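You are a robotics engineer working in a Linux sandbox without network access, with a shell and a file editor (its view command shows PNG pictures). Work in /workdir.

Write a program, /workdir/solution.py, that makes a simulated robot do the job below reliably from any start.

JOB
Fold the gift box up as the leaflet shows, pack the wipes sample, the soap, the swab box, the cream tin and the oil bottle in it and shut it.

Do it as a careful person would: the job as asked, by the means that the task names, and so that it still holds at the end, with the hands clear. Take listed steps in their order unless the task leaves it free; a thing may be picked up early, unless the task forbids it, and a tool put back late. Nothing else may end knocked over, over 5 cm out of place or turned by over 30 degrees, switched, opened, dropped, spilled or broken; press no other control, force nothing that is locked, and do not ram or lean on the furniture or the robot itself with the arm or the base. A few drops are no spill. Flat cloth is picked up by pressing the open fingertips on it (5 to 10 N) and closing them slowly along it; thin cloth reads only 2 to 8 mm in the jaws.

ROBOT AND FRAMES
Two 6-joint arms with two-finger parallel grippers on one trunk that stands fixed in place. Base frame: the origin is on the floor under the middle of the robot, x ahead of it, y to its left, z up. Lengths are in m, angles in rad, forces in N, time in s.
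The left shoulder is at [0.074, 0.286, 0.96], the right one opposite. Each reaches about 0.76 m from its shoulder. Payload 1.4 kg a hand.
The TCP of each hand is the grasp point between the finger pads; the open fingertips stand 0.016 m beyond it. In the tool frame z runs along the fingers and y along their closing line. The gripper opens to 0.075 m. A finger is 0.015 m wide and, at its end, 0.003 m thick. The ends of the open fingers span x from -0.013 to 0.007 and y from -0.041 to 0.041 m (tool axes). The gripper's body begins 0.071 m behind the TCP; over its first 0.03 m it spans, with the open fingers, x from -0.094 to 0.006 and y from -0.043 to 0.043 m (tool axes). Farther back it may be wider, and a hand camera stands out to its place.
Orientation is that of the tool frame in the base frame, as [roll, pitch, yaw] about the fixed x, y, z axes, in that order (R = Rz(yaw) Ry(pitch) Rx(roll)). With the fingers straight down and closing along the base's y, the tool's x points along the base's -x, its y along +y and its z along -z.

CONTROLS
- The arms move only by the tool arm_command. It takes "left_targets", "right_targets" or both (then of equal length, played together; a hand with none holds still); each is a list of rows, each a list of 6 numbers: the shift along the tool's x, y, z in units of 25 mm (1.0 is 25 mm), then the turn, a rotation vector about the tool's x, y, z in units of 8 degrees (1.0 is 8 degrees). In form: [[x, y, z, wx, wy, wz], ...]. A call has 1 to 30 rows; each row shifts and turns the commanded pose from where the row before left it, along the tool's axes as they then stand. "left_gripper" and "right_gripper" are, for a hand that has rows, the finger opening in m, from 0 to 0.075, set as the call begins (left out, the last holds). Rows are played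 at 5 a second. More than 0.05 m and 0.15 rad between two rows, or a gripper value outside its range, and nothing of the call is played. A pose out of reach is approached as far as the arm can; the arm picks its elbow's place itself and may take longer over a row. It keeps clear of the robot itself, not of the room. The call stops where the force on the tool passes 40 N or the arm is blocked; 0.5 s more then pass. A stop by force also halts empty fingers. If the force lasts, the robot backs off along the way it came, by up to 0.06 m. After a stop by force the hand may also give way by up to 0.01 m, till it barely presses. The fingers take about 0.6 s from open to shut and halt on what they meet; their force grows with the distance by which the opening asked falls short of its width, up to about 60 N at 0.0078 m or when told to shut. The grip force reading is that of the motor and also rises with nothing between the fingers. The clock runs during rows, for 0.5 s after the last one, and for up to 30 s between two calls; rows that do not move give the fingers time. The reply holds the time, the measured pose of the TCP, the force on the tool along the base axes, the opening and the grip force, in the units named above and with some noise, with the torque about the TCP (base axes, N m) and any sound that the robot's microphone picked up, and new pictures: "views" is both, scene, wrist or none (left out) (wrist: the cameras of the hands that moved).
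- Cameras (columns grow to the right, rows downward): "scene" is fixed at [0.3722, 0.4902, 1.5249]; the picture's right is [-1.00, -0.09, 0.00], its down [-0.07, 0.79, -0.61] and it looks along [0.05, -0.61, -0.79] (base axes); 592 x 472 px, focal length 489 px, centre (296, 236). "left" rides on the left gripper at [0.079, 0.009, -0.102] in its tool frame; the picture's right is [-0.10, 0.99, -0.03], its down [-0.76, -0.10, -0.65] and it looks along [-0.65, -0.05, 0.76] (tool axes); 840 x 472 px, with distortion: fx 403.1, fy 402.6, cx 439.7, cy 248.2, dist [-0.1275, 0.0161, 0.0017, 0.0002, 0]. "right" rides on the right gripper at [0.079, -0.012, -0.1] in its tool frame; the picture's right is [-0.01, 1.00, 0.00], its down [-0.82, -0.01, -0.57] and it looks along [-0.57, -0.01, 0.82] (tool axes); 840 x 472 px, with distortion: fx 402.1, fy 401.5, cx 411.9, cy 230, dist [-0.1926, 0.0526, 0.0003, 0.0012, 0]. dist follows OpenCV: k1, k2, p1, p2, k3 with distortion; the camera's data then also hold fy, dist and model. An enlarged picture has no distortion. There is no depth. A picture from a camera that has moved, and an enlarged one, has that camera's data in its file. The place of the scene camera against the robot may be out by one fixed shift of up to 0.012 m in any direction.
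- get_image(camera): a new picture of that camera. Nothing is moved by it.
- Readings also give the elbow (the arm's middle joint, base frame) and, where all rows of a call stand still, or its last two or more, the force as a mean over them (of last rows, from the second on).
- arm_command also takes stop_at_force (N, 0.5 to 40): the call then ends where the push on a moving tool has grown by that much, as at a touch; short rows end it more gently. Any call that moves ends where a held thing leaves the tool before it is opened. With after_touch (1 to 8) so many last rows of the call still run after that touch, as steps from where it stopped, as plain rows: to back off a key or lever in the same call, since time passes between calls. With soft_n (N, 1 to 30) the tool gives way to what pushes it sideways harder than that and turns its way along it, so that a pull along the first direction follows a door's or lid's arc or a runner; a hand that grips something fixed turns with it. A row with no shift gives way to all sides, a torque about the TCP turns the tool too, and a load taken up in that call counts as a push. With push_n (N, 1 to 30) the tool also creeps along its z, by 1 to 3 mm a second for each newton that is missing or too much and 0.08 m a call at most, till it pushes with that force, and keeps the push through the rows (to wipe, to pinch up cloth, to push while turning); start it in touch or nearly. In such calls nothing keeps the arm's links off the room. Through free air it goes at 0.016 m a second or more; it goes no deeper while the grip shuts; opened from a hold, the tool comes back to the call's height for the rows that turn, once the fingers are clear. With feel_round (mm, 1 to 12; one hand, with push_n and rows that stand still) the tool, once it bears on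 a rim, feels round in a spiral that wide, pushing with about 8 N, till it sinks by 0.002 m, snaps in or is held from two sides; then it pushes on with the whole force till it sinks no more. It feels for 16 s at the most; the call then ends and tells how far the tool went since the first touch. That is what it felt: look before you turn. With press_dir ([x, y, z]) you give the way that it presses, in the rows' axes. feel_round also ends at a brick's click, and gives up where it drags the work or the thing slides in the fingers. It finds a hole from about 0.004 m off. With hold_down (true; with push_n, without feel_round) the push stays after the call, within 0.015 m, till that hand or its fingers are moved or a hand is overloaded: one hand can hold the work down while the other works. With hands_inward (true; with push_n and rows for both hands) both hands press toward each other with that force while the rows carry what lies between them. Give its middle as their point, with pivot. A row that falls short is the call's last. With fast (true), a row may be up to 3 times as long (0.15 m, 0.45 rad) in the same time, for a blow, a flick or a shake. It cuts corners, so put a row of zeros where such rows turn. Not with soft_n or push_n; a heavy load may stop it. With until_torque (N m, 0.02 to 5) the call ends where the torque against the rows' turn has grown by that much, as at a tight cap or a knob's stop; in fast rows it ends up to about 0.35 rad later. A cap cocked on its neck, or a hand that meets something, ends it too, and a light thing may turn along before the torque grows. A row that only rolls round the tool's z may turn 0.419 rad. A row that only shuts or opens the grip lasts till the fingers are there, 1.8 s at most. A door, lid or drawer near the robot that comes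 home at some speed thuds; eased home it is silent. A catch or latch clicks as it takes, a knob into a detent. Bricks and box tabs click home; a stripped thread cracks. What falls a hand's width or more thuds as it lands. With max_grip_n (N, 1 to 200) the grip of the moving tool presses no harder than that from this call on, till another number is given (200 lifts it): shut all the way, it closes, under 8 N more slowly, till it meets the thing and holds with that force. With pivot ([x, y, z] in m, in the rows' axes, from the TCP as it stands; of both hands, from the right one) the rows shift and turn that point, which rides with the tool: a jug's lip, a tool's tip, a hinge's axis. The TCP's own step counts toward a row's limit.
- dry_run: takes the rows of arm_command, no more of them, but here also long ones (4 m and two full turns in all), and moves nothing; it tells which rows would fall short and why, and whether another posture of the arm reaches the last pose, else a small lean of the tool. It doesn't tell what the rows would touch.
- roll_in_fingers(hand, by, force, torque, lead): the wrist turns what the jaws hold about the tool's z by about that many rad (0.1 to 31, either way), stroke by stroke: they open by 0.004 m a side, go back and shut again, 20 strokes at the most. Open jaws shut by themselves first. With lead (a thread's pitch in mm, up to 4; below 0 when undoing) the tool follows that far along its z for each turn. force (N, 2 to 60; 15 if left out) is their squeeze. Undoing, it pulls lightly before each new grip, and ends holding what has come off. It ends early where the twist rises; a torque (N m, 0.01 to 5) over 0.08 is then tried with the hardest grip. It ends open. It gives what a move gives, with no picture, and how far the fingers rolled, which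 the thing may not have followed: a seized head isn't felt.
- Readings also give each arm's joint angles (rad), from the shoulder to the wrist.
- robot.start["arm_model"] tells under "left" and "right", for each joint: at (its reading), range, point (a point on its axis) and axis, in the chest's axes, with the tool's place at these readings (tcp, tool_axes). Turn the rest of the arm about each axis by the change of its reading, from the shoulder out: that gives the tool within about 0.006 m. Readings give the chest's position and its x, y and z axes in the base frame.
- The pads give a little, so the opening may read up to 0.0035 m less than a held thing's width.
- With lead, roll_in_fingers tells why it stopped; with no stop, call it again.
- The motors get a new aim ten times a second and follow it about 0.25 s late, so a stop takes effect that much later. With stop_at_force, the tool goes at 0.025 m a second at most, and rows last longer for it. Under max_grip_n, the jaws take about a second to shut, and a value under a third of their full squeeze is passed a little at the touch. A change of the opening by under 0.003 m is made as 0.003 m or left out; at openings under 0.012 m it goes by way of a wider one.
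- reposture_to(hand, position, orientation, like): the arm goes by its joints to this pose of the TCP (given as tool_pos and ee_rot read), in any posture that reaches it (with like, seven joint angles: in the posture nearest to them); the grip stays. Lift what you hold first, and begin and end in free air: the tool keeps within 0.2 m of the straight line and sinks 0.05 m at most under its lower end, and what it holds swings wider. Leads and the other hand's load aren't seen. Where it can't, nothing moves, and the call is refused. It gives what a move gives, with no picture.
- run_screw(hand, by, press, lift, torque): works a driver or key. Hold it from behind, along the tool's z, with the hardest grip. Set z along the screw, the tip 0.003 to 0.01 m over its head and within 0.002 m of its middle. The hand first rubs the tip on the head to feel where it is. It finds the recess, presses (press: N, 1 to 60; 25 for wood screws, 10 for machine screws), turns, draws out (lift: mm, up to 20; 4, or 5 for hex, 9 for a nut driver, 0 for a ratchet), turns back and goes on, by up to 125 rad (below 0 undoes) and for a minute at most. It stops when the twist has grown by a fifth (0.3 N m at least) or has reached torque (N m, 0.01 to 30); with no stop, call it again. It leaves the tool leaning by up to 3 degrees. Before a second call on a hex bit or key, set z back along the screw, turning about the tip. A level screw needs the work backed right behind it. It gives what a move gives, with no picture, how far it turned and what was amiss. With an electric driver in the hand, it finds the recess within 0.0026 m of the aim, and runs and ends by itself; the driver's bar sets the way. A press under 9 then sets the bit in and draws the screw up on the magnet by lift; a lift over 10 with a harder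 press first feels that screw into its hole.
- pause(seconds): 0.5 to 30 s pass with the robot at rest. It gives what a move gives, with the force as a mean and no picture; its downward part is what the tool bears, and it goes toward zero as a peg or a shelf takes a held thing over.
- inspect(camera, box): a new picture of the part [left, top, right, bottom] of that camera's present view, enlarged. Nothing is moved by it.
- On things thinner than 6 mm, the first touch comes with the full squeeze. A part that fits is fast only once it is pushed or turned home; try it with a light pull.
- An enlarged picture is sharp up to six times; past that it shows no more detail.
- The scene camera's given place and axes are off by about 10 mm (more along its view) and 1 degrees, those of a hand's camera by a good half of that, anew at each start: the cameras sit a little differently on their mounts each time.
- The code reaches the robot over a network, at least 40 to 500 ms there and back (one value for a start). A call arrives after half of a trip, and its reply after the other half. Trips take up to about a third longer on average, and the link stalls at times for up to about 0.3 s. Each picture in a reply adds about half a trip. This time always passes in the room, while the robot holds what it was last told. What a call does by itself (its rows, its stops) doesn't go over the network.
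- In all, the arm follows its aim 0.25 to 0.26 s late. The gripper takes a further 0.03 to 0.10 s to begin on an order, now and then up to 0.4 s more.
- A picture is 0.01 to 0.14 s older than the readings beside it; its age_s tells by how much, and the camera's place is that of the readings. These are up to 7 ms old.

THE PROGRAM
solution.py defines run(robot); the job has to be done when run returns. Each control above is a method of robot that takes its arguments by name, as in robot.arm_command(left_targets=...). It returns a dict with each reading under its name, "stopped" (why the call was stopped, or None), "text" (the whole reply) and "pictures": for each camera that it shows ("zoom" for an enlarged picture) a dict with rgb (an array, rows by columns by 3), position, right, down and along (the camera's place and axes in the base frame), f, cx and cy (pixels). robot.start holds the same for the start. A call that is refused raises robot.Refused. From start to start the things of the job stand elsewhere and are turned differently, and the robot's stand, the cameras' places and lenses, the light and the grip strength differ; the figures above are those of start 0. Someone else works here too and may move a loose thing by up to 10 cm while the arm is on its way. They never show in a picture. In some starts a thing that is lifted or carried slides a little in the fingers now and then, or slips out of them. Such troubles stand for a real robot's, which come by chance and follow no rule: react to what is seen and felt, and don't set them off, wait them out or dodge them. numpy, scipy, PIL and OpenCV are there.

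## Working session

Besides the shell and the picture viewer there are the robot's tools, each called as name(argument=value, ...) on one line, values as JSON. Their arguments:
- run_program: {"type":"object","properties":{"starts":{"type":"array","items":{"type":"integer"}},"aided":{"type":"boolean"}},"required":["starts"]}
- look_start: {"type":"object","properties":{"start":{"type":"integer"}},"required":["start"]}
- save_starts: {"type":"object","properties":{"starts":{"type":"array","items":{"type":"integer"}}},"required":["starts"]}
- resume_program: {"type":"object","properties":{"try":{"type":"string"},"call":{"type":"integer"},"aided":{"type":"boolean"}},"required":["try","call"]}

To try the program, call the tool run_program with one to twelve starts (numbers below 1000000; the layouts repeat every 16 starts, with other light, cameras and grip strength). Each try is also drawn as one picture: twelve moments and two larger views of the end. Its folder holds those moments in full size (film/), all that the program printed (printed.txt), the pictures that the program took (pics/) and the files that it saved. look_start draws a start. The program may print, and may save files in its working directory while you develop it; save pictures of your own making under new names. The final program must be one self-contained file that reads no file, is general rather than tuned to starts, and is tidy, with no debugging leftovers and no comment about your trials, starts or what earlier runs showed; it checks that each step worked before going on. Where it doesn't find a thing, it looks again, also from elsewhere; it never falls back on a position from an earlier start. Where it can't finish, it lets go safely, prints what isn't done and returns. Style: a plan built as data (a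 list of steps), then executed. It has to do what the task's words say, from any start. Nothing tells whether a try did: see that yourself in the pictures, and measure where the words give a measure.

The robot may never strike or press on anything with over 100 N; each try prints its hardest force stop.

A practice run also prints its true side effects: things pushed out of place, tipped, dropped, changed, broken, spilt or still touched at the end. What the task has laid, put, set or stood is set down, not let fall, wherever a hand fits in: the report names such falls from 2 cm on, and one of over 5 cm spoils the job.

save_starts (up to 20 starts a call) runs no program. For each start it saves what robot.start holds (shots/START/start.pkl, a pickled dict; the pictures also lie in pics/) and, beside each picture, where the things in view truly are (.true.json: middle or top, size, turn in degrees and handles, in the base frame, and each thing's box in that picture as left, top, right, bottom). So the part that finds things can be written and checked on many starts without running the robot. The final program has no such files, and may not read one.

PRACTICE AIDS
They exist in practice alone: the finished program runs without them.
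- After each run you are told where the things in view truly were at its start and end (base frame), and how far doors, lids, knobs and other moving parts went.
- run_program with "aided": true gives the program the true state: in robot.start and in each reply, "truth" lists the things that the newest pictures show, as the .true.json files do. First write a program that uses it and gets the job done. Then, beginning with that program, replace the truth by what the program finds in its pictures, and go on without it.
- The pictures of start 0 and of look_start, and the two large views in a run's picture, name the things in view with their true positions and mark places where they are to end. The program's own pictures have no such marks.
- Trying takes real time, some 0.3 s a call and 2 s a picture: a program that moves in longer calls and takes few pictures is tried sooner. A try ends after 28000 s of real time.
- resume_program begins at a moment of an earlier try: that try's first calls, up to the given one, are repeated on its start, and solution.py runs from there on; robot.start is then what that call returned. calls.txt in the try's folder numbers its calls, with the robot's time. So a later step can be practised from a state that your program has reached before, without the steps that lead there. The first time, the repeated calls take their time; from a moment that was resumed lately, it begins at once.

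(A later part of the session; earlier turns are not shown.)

View /tmp/map.png

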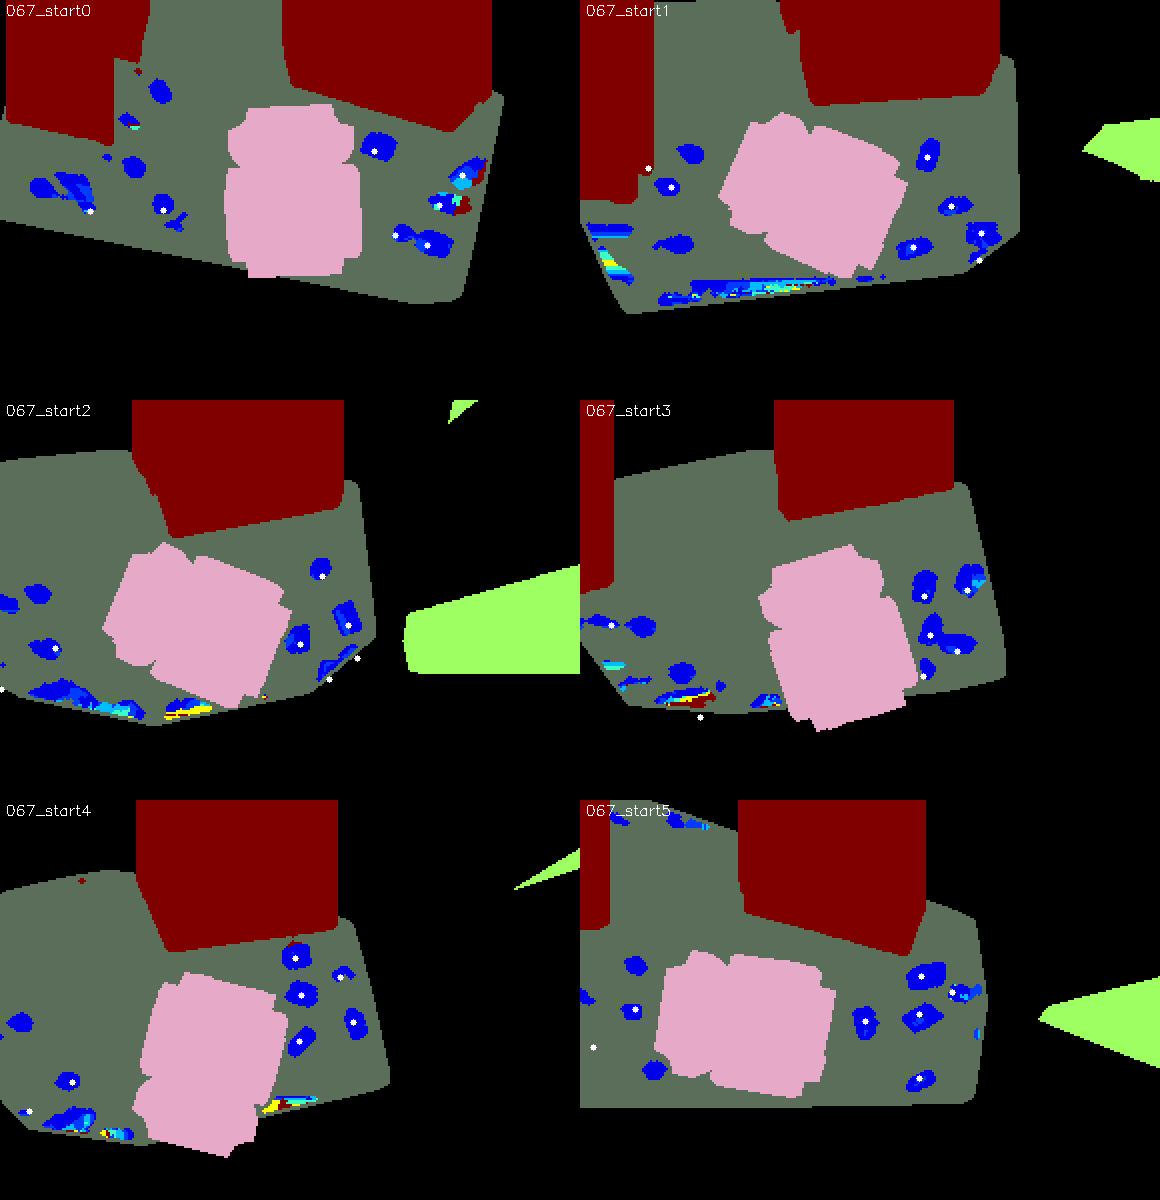

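```bash
cd /workdir && ls && wc -l src/*.py dev/*.py
```

```text
dev
old
pics
runs
shots
solution.py
src
start0
    98 src/a_geom.py
   187 src/b_arm.py
   129 src/c_box.py
   156 src/d_view.py
   133 src/e_room.py
   362 src/f_ops.py
   212 src/g_job.py
   205 src/h_plan.py
    19 dev/a14.py
    21 dev/a14b.py
    19 dev/a14c.py
    23 dev/a14d.py
   110 dev/base.py
    29 dev/box.py
     8 dev/calls.py
    15 dev/feas.py
    37 dev/fit.py
   107 dev/harness.py
    47 dev/mock.py
   130 dev/ops.py
    17 dev/showmap.py
  1496 dev/sol.py
    19 dev/top.py
    69 dev/work.py
    11 dev/zooms.py
  3659 total
```

```bash
cd /workdir && cat src/a_geom.py src/b_arm.py
```

```text
"""Folds the gift box, packs the five gifts into it and shuts it.

Lengths are in mm, angles in degrees, forces in N and moments in N mm. Poses are 4 x 4 matrices;
most functions also take stacks of them.
"""
import re
from contextlib import suppress
from dataclasses import dataclass, replace
from functools import partial
from itertools import product

import cv2
import numpy as np
from scipy.optimize import least_squares
from scipy.sparse import csr_matrix
from scipy.sparse.csgraph import dijkstra
from scipy.spatial.transform import Rotation

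HANDS = ('left', 'right')
SPINS = (0, 180)
OTHER = {'left': 'right', 'right': 'left'}


class Mishap(Exception):
    """A step went wrong, and may be tried again."""


# ---------------------------------------------------------------- poses

def at(x=0., y=0., z=0.):
    pose = np.tile(np.eye(4), np.broadcast(x, y, z).shape + (1, 1))
    pose[..., 0, 3], pose[..., 1, 3], pose[..., 2, 3] = x, y, z
    return pose


def cos(angle):
    return np.cos(np.radians(angle))


def sin(angle):
    return np.sin(np.radians(angle))


def atan2(y, x):
    return np.degrees(np.arctan2(y, x))


def wrap(angle):
    return (angle + 180) % 360 - 180


def turn(axis, angle):
    i, j = (axis + 1) % 3, (axis + 2) % 3
    pose = np.tile(np.eye(4), np.shape(angle) + (1, 1))
    pose[..., i, i] = pose[..., j, j] = cos(angle)
    pose[..., j, i] = sin(angle)
    pose[..., i, j] = -pose[..., j, i]
    return pose


def rx(angle):
    return turn(0, angle)


def ry(angle):
    return turn(1, angle)


def rz(angle):
    return turn(2, angle)


def inv(pose):
    return np.linalg.inv(pose)


def norm(vectors):
    return np.linalg.norm(vectors, axis=-1)


def carry(pose, points):
    """The points (n x 3) as the pose places them."""
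    return np.asarray(points, float) @ np.swapaxes(pose[..., :3, :3], -1, -2) + pose[..., None, :3, 3]


def from_vector(vector):
    """The pose given by a shift and a rotation vector."""
    pose = at(*vector[:3])
    pose[:3, :3] = cv2.Rodrigues(np.radians(vector[3:]))[0]
    return pose


def to_vector(pose):
    return np.concatenate([pose[..., :3, 3], Rotation.from_matrix(pose[..., :3, :3]).as_rotvec(degrees=True)], -1)


def blend(start, end, share):
    return start @ from_vector(to_vector(inv(start) @ end) * share)
# ---------------------------------------------------------------- arms
# The hand's frame has its origin between the fingertips, z up the fingers, x along their closing
# line and y toward the camera.

TOOL_TO_HAND = at(z=16) @ rx(180) @ rz(-90)
WRIST_TO_HAND = at(166.3, 0, -44) @ ry(90) @ TOOL_TO_HAND
LINKS = [(at(), 2), (at(20), 1), (at(z=264), 1), (at(245, 0, 60), 1), (at(74), 2), (at(), 0)]
SHOULDER = {'left': at(60, 300, 960), 'right': at(60, -300, 960)}
JOINT_RANGE = np.array([[-148, -88, -68, -88, -88, -118], [148, 118, 85, 88, 88, 118]])
JOINT_STIFFNESS = np.radians([70e3, 70e3, 65e3, 12e3, 10.5e3, 10e3])
HAND_BALLS = np.array([[0, 0, 6], [0, -20, 41], [0, -44, 81], [0, -44, 116], [0, -44, 156], [0, 85, 124], [0, 40, 124]])
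BALL_RADII = np.array([14, 27, 50, 47, 35, 20, 15, 40] + [40, 42, 42, 42] + [45, 45, 45, 55])
OF_HAND, OF_FOREARM, OF_UPPER_ARM = slice(0, 8), slice(8, 12), slice(12, 16)
TRUNK = np.array([160, 440, 852])


def arm_frames(hand, joints):
    """The frame after each joint, then that of the hand."""
    frames = [SHOULDER[hand]]
    for i, (link, axis) in enumerate(LINKS):
        frames.append(frames[-1] @ link @ turn(axis, joints[..., i]))
    return frames[1:] + [frames[-1] @ WRIST_TO_HAND]


def hand_pose(hand, joints):
    return arm_frames(hand, joints)[-1]


def joints_for(hand, pose):
    """Inverse kinematics. For a pose out of reach the elbow is given past its stretched angle."""
    wrist = inv(SHOULDER[hand]) @ pose @ inv(WRIST_TO_HAND)
    swing = atan2(wrist[..., 1, 3], wrist[..., 0, 3])
    wrist = rz(-swing) @ wrist
    pitch = wrap(atan2(-wrist[..., 2, 0], wrist[..., 0, 0]) - 90) + 90
    yaw = np.degrees(np.arcsin(np.clip(wrist[..., 1, 0], -1, 1)))
    roll = atan2(-wrist[..., 1, 2], wrist[..., 1, 1])
    out, up = wrist[..., 0, 3] - 20 - 74 * cos(pitch), wrist[..., 2, 3] + 74 * sin(pitch)
    forearm = np.hypot(245, 60)
    stretch = (out ** 2 + up ** 2 - 264 ** 2 - forearm ** 2) / (2 * 264 * forearm)
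    bend = np.degrees(np.arccos(np.clip(stretch, -1, 1))) - 100 * np.maximum(stretch - 1, 0)
    shoulder = atan2(out, up) - atan2(forearm * sin(bend), 264 + forearm * cos(bend))
    elbow = bend - atan2(245, 60)
    return np.stack([swing, shoulder, elbow, pitch - shoulder - elbow, yaw, roll], -1)


def joint_room(joints):
    """Degrees left to the nearest joint stop, or to a nearly stretched elbow."""
    to_stop = np.minimum(joints - JOINT_RANGE[0], JOINT_RANGE[1] - joints).min(-1)
    return np.minimum(to_stop, (joints[..., 2] + 62) / 2)


def strained(hand, joints, force, moment):
    """The aims at which the soft joints, standing at these angles, exert this load at the fingertips."""
    frames = arm_frames(hand, joints)
    torques = [(frame[..., :3, axis] * (moment + np.cross(frames[-1][..., :3, 3] - frame[..., :3, 3], force))).sum(-1)
               for frame, (_, axis) in zip(frames, LINKS)]
    return joints + np.stack(torques, -1) / JOINT_STIFFNESS


def arm_balls(hand, joints):
    """Middles of the balls that enclose the hand, the forearm and the upper arm."""
    frames = arm_frames(hand, joints)
    forearm = carry(frames[2], [[245 * share, 0, 60 * min(1, 4 * share)] for share in (1, .75, .5, .25)])
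    upper_arm = carry(frames[1], [[0, 0, z] for z in (264, 176, 88, 0)])
    return np.concatenate([carry(frames[-1], HAND_BALLS), frames[4][..., None, :3, 3], forearm, upper_arm], -2)


def arms_apart(balls, others, own=slice(None), theirs=slice(None)):
    gaps = norm(balls[..., own, None, :] - others[..., None, theirs, :]) - BALL_RADII[own, None] - BALL_RADII[theirs]
    return gaps.min((-1, -2))


def trunk_room(balls):
    """The least gap between the hand and the trunk, the mast behind the shoulders or its own arm."""
    hand = balls[..., OF_HAND, :]
    beyond = np.stack([hand[..., 0], np.abs(hand[..., 1]), hand[..., 2]], -1) - TRUNK
    to_trunk = norm(np.maximum(beyond, 0)) + np.minimum(beyond.max(-1), 0)
    gaps = np.minimum(to_trunk, hand[..., 0] - 10) - BALL_RADII[OF_HAND]
    return np.minimum(gaps.min(-1), arms_apart(balls, balls, OF_HAND, OF_UPPER_ARM))


class Arm:
    """Tells how an arm truly stands for a reading, and what to command for a true pose."""

    ERROR_SPREAD = np.array([1, 1, 1, 3, 3, 1] + [6, 6, 6, .4, .4, .4] + [5, 5, 5, .7, .7, .7])

    def __init__(self, hand):
        self.hand = hand
        self.errors = np.zeros(18)

    def mount(self):
        return SHOULDER[self.hand] @ from_vector(self.errors[6:12]) @ inv(SHOULDER[self.hand])

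    def true_pose(self, read):
        return self.mount() @ hand_pose(self.hand, joints_for(self.hand, read) + self.errors[:6])

    def true_camera(self, read, camera):
        return self.true_pose(read) @ inv(read) @ camera @ from_vector(self.errors[12:])

    def joints(self, pose):
        return joints_for(self.hand, inv(self.mount()) @ pose) - self.errors[:6]

    def command(self, pose, force, moment):
        """The pose to command so that the soft arm comes to this pose, exerting this load."""
        joints = strained(self.hand, self.joints(pose), force, moment)
        return hand_pose(self.hand, np.clip(joints, *(JOINT_RANGE * .995)))


def read_pose(reply, hand):
    tool = at(*np.multiply(reply[hand + '_tool_pos'], 1000))
    tool[:3, :3] = Rotation.from_euler('xyz', reply[hand + '_ee_rot']).as_matrix()
    return tool @ TOOL_TO_HAND


def grip_of(hand, opening, squeeze=200):
    return {} if opening is None else {hand + '_gripper': min(opening, 75) / 1000, 'max_grip_n': squeeze}


class Driver:
    """Sends paths to the robot and keeps track of what it was last told."""

    def __init__(self, robot):
        self.robot = robot
        self.reply = robot.start
        self.commanded = {hand: self.read(hand) for hand in HANDS}
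        self.adrift = set()
        self.clicks = 0

    def read(self, hand):
        return read_pose(self.reply, hand)

    def opening(self, hand):
        return self.reply[hand + '_opening'] * 1000

    def joints(self, hand):
        return joints_for(hand, self.commanded[hand])

    def rows_through(self, hand, poses, stride=40, swing=8):
        """The path through the poses, cut into rows of at most that shift and turn."""
        rows, last = [], self.commanded[hand]
        for pose in poses:
            step = to_vector(inv(last) @ pose)
            count = int(max(norm(step[:3]) / stride, norm(step[3:]) / swing)) + 1
            rows += [blend(last, pose, (i + 1) / count) for i in range(count)]
            last = pose
        return rows

    def play(self, paths, loosely=False, **grip):
        """Plays the rows of one hand or of both. `loosely`, what the fingers hold may slip out of them."""
        count = max(map(len, paths.values()))
        paths = {hand: [rows[i * len(rows) // count] for i in range(count)] for hand, rows in paths.items()}
        targets = {}
        for hand, rows in paths.items():
            tools = np.array([self.commanded[hand], *rows[:30]]) @ inv(TOOL_TO_HAND)
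            targets[hand + '_targets'] = (to_vector(inv(tools[:-1]) @ tools[1:]) / [25, 25, 25, 8, 8, 8]).tolist()
        try:
            self.reply = self.robot.arm_command(**targets, **grip)
        except self.robot.Refused as refusal:
            raise Mishap(f'a move was refused ({refusal})') from None
        self.clicks += str(self.reply.get('heard')).count('click')
        self.commanded.update({hand: rows[:30][-1] for hand, rows in paths.items()})
        why = self.reply['stopped'] or ''.join(key for key in self.reply if 'out of reach' in key)
        if why:
            meant = dict(self.commanded)
            for hand in HANDS if self.reply['stopped'] else paths:
                self.commanded[hand] = self.read(hand)
                self.adrift.add(hand)
            slip = re.search(r'row (\d+).*left the tool', why)
            if not (slip and loosely):
                raise Mishap(f'a move ended early ({why})')
            left = {hand: paths.get(hand, [])[max(int(slip[1]), 1) - 1:] or [meant[hand]] for hand in HANDS}
            self.play({hand: self.rows_through(hand, rows, 20) for hand, rows in left.items()}, loosely, **grip)
        elif count > 30:
            self.play({hand: rows[30:] for hand, rows in paths.items()}, loosely)

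    def anchor(self, hand):
        """After a stop the commanded pose is known only roughly; in free air this makes it exact again."""
        if hand in self.adrift:
            tool = self.commanded[hand] @ inv(TOOL_TO_HAND)
            with suppress(self.robot.Refused):
                self.reply = self.robot.reposture_to(
                    hand=hand, position=(tool[:3, 3] / 1000).tolist(), like=self.reply[hand + '_joint angles'],
                    orientation=Rotation.from_matrix(tool[:3, :3]).as_euler('xyz').tolist())
                self.adrift.remove(hand)

    def wait(self, seconds):
        self.reply = self.robot.pause(seconds=seconds)
```

```bash
cd /workdir && cat src/c_box.py src/d_view.py
```

```text
# ---------------------------------------------------------------- the box
# The box's frame lies on the table under the middle of its floor, with x to the box's right and y
# toward the lid. A panel's outline is given as it lies in the flat blank.

HALF_BOARD = 1.5


@dataclass
class Panel:
    parent: str
    hinge: tuple
    heading: float
    outline: np.ndarray


def mirrored(half):
    return np.array(half + [(-x, y) for x, y in reversed(half)], float)


def make_panels():
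    panels = {
        'floor': Panel(None, (0, 0), 0, mirrored([(121.5, -64), (121.5, 64)])),
        'front wall': Panel('floor', (0, -64), -90, mirrored([(123, -109.1), (123, -64)])),
        'wall top': Panel('front wall', (0, -109.1), -90, mirrored([(118.5, -115.9), (118.8, -109.1)])),
        'inner wall': Panel('wall top', (0, -115.9), -90, mirrored([(115.9, -157.6), (118.5, -115.9)])),
        'back wall': Panel('floor', (0, 64), 90, mirrored([(121.6, 64), (121.6, 109.2)])),
        'lid': Panel('back wall', (0, 109.2), 90, mirrored([(117.8, 109.2), (117.8, 227.2)])),
        'flap': Panel('lid', (0, 227.2), 90, mirrored([(112.4, 227.2), (100.7, 263.2)])),
    }
    for side, sign in (('left', -1), ('right', 1)):
        for name, parent, (x, y), heading, outline in (
                ('side', 'floor', (121.5, 0), 90 - 90 * sign,
                 [(121.5, -60.7), (166.6, -60.7), (166.6, 60.7), (121.5, 60.7)]),
                ('front ear', side + ' side', (144.8, -60.7), -90,
                 [(124.9, -60.7), (124.9, -118.3), (154.7, -118.3), (164.7, -98.3), (164.7, -60.7)]),
                ('back ear', side + ' side', (144.8, 60.7), 90,
                 [(124.9, 60.7), (164.8, 60.7), (164.8, 92.4), (155.2, 112.3), (124.9, 112.3)]),
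                ('wing', 'lid', (117, 181), 90 - 90 * sign,
                 [(117.8, 114.9), (124.9, 116.5), (132.1, 121.4), (142.7, 133.7), (154.1, 156), (154.1, 205.8),
                  (117.8, 220.2)])):
            panels[f'{side} {name}'] = Panel(parent, (sign * x, y), heading, (np.array(outline) * [sign, 1])[::sign])
    return panels


PANELS = make_panels()
FLAT = {name: 0. for name in PANELS if name != 'floor'}
BLANK = mirrored([
    (49.5, -157.6), (51.4, -160.4), (82.8, -160.4), (84.4, -157.6), (115.9, -157.6), (118.5, -118.3), (154.7, -118.3),
    (164.7, -98.3), (164.7, -60.7), (166.6, -60.7), (166.6, 60.7), (164.8, 60.7), (164.8, 92.4), (155.2, 112.3),
    (118, 112.3), (117.8, 114.9), (124.9, 116.5), (132.1, 121.4), (142.7, 133.7), (154.1, 156), (154.1, 205.8),
    (117.8, 220.2), (117.8, 227.2), (112.4, 227.2), (100.7, 263.2)])
FLAT_CREASE = {name: at(*panel.hinge) @ rz(panel.heading) for name, panel in PANELS.items()}
FROM_CREASE = {name: inv(pose) for name, pose in FLAT_CREASE.items()}


def panel_frames(angles):
    """For each panel, the pose that takes its flat outline to the middle of the folded board."""
    frames = {'floor': at(z=HALF_BOARD)}
    for name in FLAT:
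        frames[name] = frames[PANELS[name].parent] @ FLAT_CREASE[name] @ ry(-angles[name]) @ FROM_CREASE[name]
    return frames


def crease(name, angles=FLAT):
    """The frame on the middle of a panel's crease: x out along its parent, z to the inside.

    The panel folds by ry(-angle), and a hand leans outward by ry(lean).
    """
    return panel_frames(angles)[PANELS[name].parent] @ FLAT_CREASE[name]


def along_edges(outline, spacing, margin):
    """Points on an outline, and its outward normals there."""
    points, normals = [], []
    for start, end in zip(outline, np.roll(outline, -1, 0)):
        length = norm(end - start)
        if length > 2.5 * margin:
            dx, dy = (end - start) / length
            for run in np.linspace(margin, length - margin, int(length / spacing) + 2):
                points.append([start[0] + dx * run, start[1] + dy * run, 0])
                normals.append([dy, -dx, 0])
    return np.array(points), np.array(normals)


def within(outline, points, margin=0):
    """Which of the points lie inside a convex outline."""
    edges = np.roll(outline, -1, 0) - outline
    normals = np.c_[edges[:, 1], -edges[:, 0]] / norm(edges)[:, None]
    return (points[..., :2] @ normals.T <= (outline * normals).sum(1) + margin).all(-1)


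def spread_over(outline, spacing):
    grid = np.array(list(product(range(-170, 170, spacing), range(-160, 270, spacing), [0])))
    return np.r_[along_edges(outline, spacing, .1)[0], grid[within(outline, grid, -4)]]


PANEL_POINTS = {name: spread_over(panel.outline, 14) for name, panel in PANELS.items()}


def box_points(angles, names=PANELS):
    frames = panel_frames(angles)
    return np.concatenate([carry(frames[name], PANEL_POINTS[name]) for name in names])


def hangs_on(name, root):
    return name is not None and (name == root or hangs_on(PANELS[name].parent, root))


@dataclass
class Gift:
    size: tuple
    slot: tuple

    @property
    def corners(self):
        return np.array([[-1, -1, 0], [1, -1, 0], [1, 1, 0], [-1, 1, 0]]) * self.size / 2

    def gap(self, points):
        """How far these points, given in its own frame, are from it."""
        return norm(np.maximum(np.abs(points) - np.multiply(self.size, [.5, .5, 1]), 0))


GIFTS = {
    'wipes sample': Gift((72, 52, 22), (-76, 4, 90)),
    'soap': Gift((60, 40, 20), (-8, -20, 0)),
    'swab box': Gift((70, 34, 18), (-5, 32, 0)),
    'cream tin': Gift((48, 48, 18), (74, 27, 90)),
    'oil bottle': Gift((76, 34, 18), (68, -23, 0)),
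}
# ---------------------------------------------------------------- pictures

def sample(image, pixels, outside=np.nan):
    flat = np.nan_to_num(pixels, nan=-9).reshape(-1, pixels.shape[-2], 2).astype(np.float32)
    values = cv2.remap(image, flat, None, cv2.INTER_LINEAR, borderValue=(outside,) * 3)
    return values.reshape(pixels.shape[:-1] + image.shape[2:])


class View:
    """A picture with its camera. `given` is the pose that came with it, `pose` the corrected one."""

    def __init__(self, picture, hand=None, read=None):
        self.hand, self.read, self.rgb = hand, read, np.asarray(picture['rgb'], np.uint8)
        self.given = at(*np.multiply(picture['position'], 1000))
        axes = np.array([picture['right'], picture['down'], picture['along']]).T
        self.given[:3, :3] = Rotation.from_matrix(axes).as_matrix()
        self.pose = self.given
        self.focal = np.array([picture['f'], picture.get('fy', picture['f'])])
        self.centre = np.array([picture['cx'], picture['cy']]) - .5
        self.distortion = np.array(picture.get('dist', np.zeros(5)), float)

    def project(self, points, pose=None):
        """Pixels of the points; NaN for those that the lens does not cover."""
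        pose = self.pose if pose is None else pose
        local = (points - pose[:3, 3]) @ pose[:3, :3]
        depth = np.where(local[..., 2] > norm(local[..., :2]) / 1.7, local[..., 2], np.nan)
        x, y = local[..., 0] / depth, local[..., 1] / depth
        k1, k2, p1, p2, k3 = self.distortion
        r2 = x * x + y * y
        gain = 1 + r2 * (k1 + r2 * (k2 + r2 * k3))
        bent = [x * gain + 2 * p1 * x * y + p2 * (r2 + 2 * x * x), y * gain + p1 * (r2 + 2 * y * y) + 2 * p2 * x * y]
        return np.stack(bent, -1) * self.focal + self.centre

    def log_colours(self, blur=.8):
        return np.log(cv2.GaussianBlur(self.rgb.astype(np.float32), (0, 0), blur) + 25)

    def pinkness(self):
        return self.log_colours() @ np.float32([1, -2, 1])

    def brightness(self):
        return self.log_colours().mean(2)


# The table is mapped in square cells.
CELL = 5
MAP_CORNER = np.array([-50, -650])
MAP_XY = MAP_CORNER + CELL * np.stack(np.meshgrid(np.arange(200), np.arange(290), indexing='ij'), -1)


def cells_of(points):
    cells = np.clip(np.rint((points[..., :2] - MAP_CORNER) / CELL).astype(int), 0, np.array(MAP_XY.shape[:2]) - 1)
    return cells[..., 0], cells[..., 1]


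def from_above(view, image, height, outside=np.nan):
    """The image as it falls on the map's cells at that height."""
    return sample(image, view.project(np.dstack([MAP_XY, np.full(MAP_XY.shape[:2], height)])), outside)


def find_blank(view, height, yaws=range(-180, 180, 3)):
    """Rough x, y and yaw of the flat blank, and the share of it that shows."""
    pink, bright = (from_above(view, image, height) for image in (view.pinkness(), view.brightness()))
    lit = bright > np.nanpercentile(bright, 80) - .55
    if lit.sum() < 500:
        return np.zeros(3), 0
    middle = (np.percentile(pink[lit], 15) + np.percentile(pink[lit], 97)) / 2
    votes = np.where(lit, np.clip((pink - middle) / .1, -1, 1), 0).astype(np.float32)
    best = np.zeros(3), 0
    for yaw in yaws:
        corners = BLANK @ rz(yaw)[:2, :2].T / CELL + 64
        stencil = cv2.fillPoly(np.zeros((129, 129), np.float32), [np.rint(corners[:, ::-1]).astype(np.int32)], 1)
        rim = cv2.dilate(stencil, np.ones((9, 9), np.uint8)) - stencil
        match = cv2.filter2D(votes, -1, (stencil - rim) / (stencil + rim).sum(), borderType=cv2.BORDER_CONSTANT)
        if match.max() > best[1]:
            best = np.r_[MAP_XY.reshape(-1, 2)[match.argmax()], yaw].astype(float), match.max()
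    return best


def camera_on_blank(view, guess):
    """The camera's pose in the frame of the flat blank and its covariance, or None if it is unclear."""
    points, normals = along_edges(BLANK, 5, 2)
    points[:, 2] = 2 * HALF_BOARD
    pink, bright, pose = view.pinkness(), view.brightness(), guess
    for reach in (40, 30, 20, 12, 8, 5, 4):
        pixels = view.project(points, pose)
        way = view.project(points + np.cross([0, 0, 1], normals), pose) - pixels
        out = np.c_[-way[:, 1], way[:, 0]] / norm(way)[:, None]
        steps = np.arange(-reach - 3, reach + 3.1, .25)
        values = sample(pink, pixels[:, None] + out[:, None] * steps[:, None])
        drop = np.nan_to_num(sum(values[:, 12 - k:len(steps) - 12 - k] - values[:, 12 + k:len(steps) - 12 + k]
                                 for k in (3, 6, 9)) / 3)
        edge = pixels + out * steps[12 + drop.argmax(1), None]
        good = (drop.max(1) > .1) & (sample(bright, edge + out * 12) > sample(bright, edge - out * 4) - .55)
        if good.sum() < 50:
            return None

        def misfit(change):
            found = np.nan_to_num(view.project(points[good], pose @ from_vector(change)) - edge[good])
            return np.r_[(found * out[good]).sum(1), change * .03]

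        fit = least_squares(misfit, np.zeros(6), loss='cauchy', f_scale=reach / 6, max_nfev=15)
        pose = pose @ from_vector(fit.x)
    if np.median(np.abs(fit.fun)) > .7:
        return None
    return pose, inv(fit.jac.T @ fit.jac) * 1.5 ** 2


OPEN_TIPS = np.array([[-38.7, 6, 0], [38.7, 6, 0]])


def find_fingertips(views):
    """The pixels of the two open fingertips in these pictures of one hand camera; NaN where unclear."""
    tips = np.full((2, 2), np.nan)
    for i, (u, v) in enumerate(np.rint(np.nan_to_num(views[0].project(OPEN_TIPS, inv(views[0].read) @ views[0].given)))):
        patches = [cv2.getRectSubPix(view.rgb, (120, 100), (u - .5, v + 9.5)).mean(2) for view in views]
        patch = cv2.GaussianBlur(np.median([patch / patch.mean() for patch in patches], 0), (0, 0), .7)
        level, _ = cv2.threshold(np.uint8(patch / patch.max() * 255), 0, 1, cv2.THRESH_OTSU)
        _, labels = cv2.connectedComponents(np.uint8(patch / patch.max() * 255 <= level))
        if labels[-1].any():
            rows, columns = np.nonzero(labels == np.bincount(labels[-1][labels[-1] > 0]).argmax())
            top = rows < rows.min() + 4
            if rows.min() > 2 and 12 < top.sum() < 50:
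                tips[i] = u - 60 + columns[top].mean(), v - 40 + rows.min() - .5
    return tips


def calibrate(arms, sightings, place, height):
    """Fits the arms' errors, the blank's place and the table's height to (view, pose, covariance)s."""
    play = np.diag([.8, .8, .8, .15, .15, .15]) ** 2
    stacks, tips = {}, {}
    for hand in HANDS:
        own = [(view.read, view.given, inv(pose), inv(np.linalg.cholesky(covariance + play)))
               for view, pose, covariance in sightings if view.hand == hand]
        if own:
            stacks[hand] = [np.array(column) for column in zip(*own)]
            views = [view for view, _, _ in sightings if view.hand == hand]
            tips[hand] = views[0], find_fingertips(views)

    def misfit(values):
        blank = at(*(place[:2] + values[36:38]), height + values[39]) @ rz(place[2] + values[38])
        parts = [values[36:] / 30]
        for hand, errors in zip(HANDS, values[:36].reshape(2, 18)):
            arms[hand].errors = errors * Arm.ERROR_SPREAD
            parts.append(errors)
            if hand in stacks:
                read, given, seen, weight = stacks[hand]
                off = to_vector(seen @ inv(blank) @ arms[hand].true_camera(read, given))
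                parts.append((weight @ off[..., None]).ravel())
                view, pixels = tips[hand]
                camera = inv(view.read) @ view.given @ from_vector(arms[hand].errors[12:])
                parts.append(np.nan_to_num(view.project(OPEN_TIPS, camera) - pixels).ravel())
        return np.concatenate(parts)

    values = least_squares(misfit, np.zeros(40), loss='soft_l1', f_scale=2, max_nfev=25).x
    misfit(values)
    return place + values[36:39], height + values[39]
```

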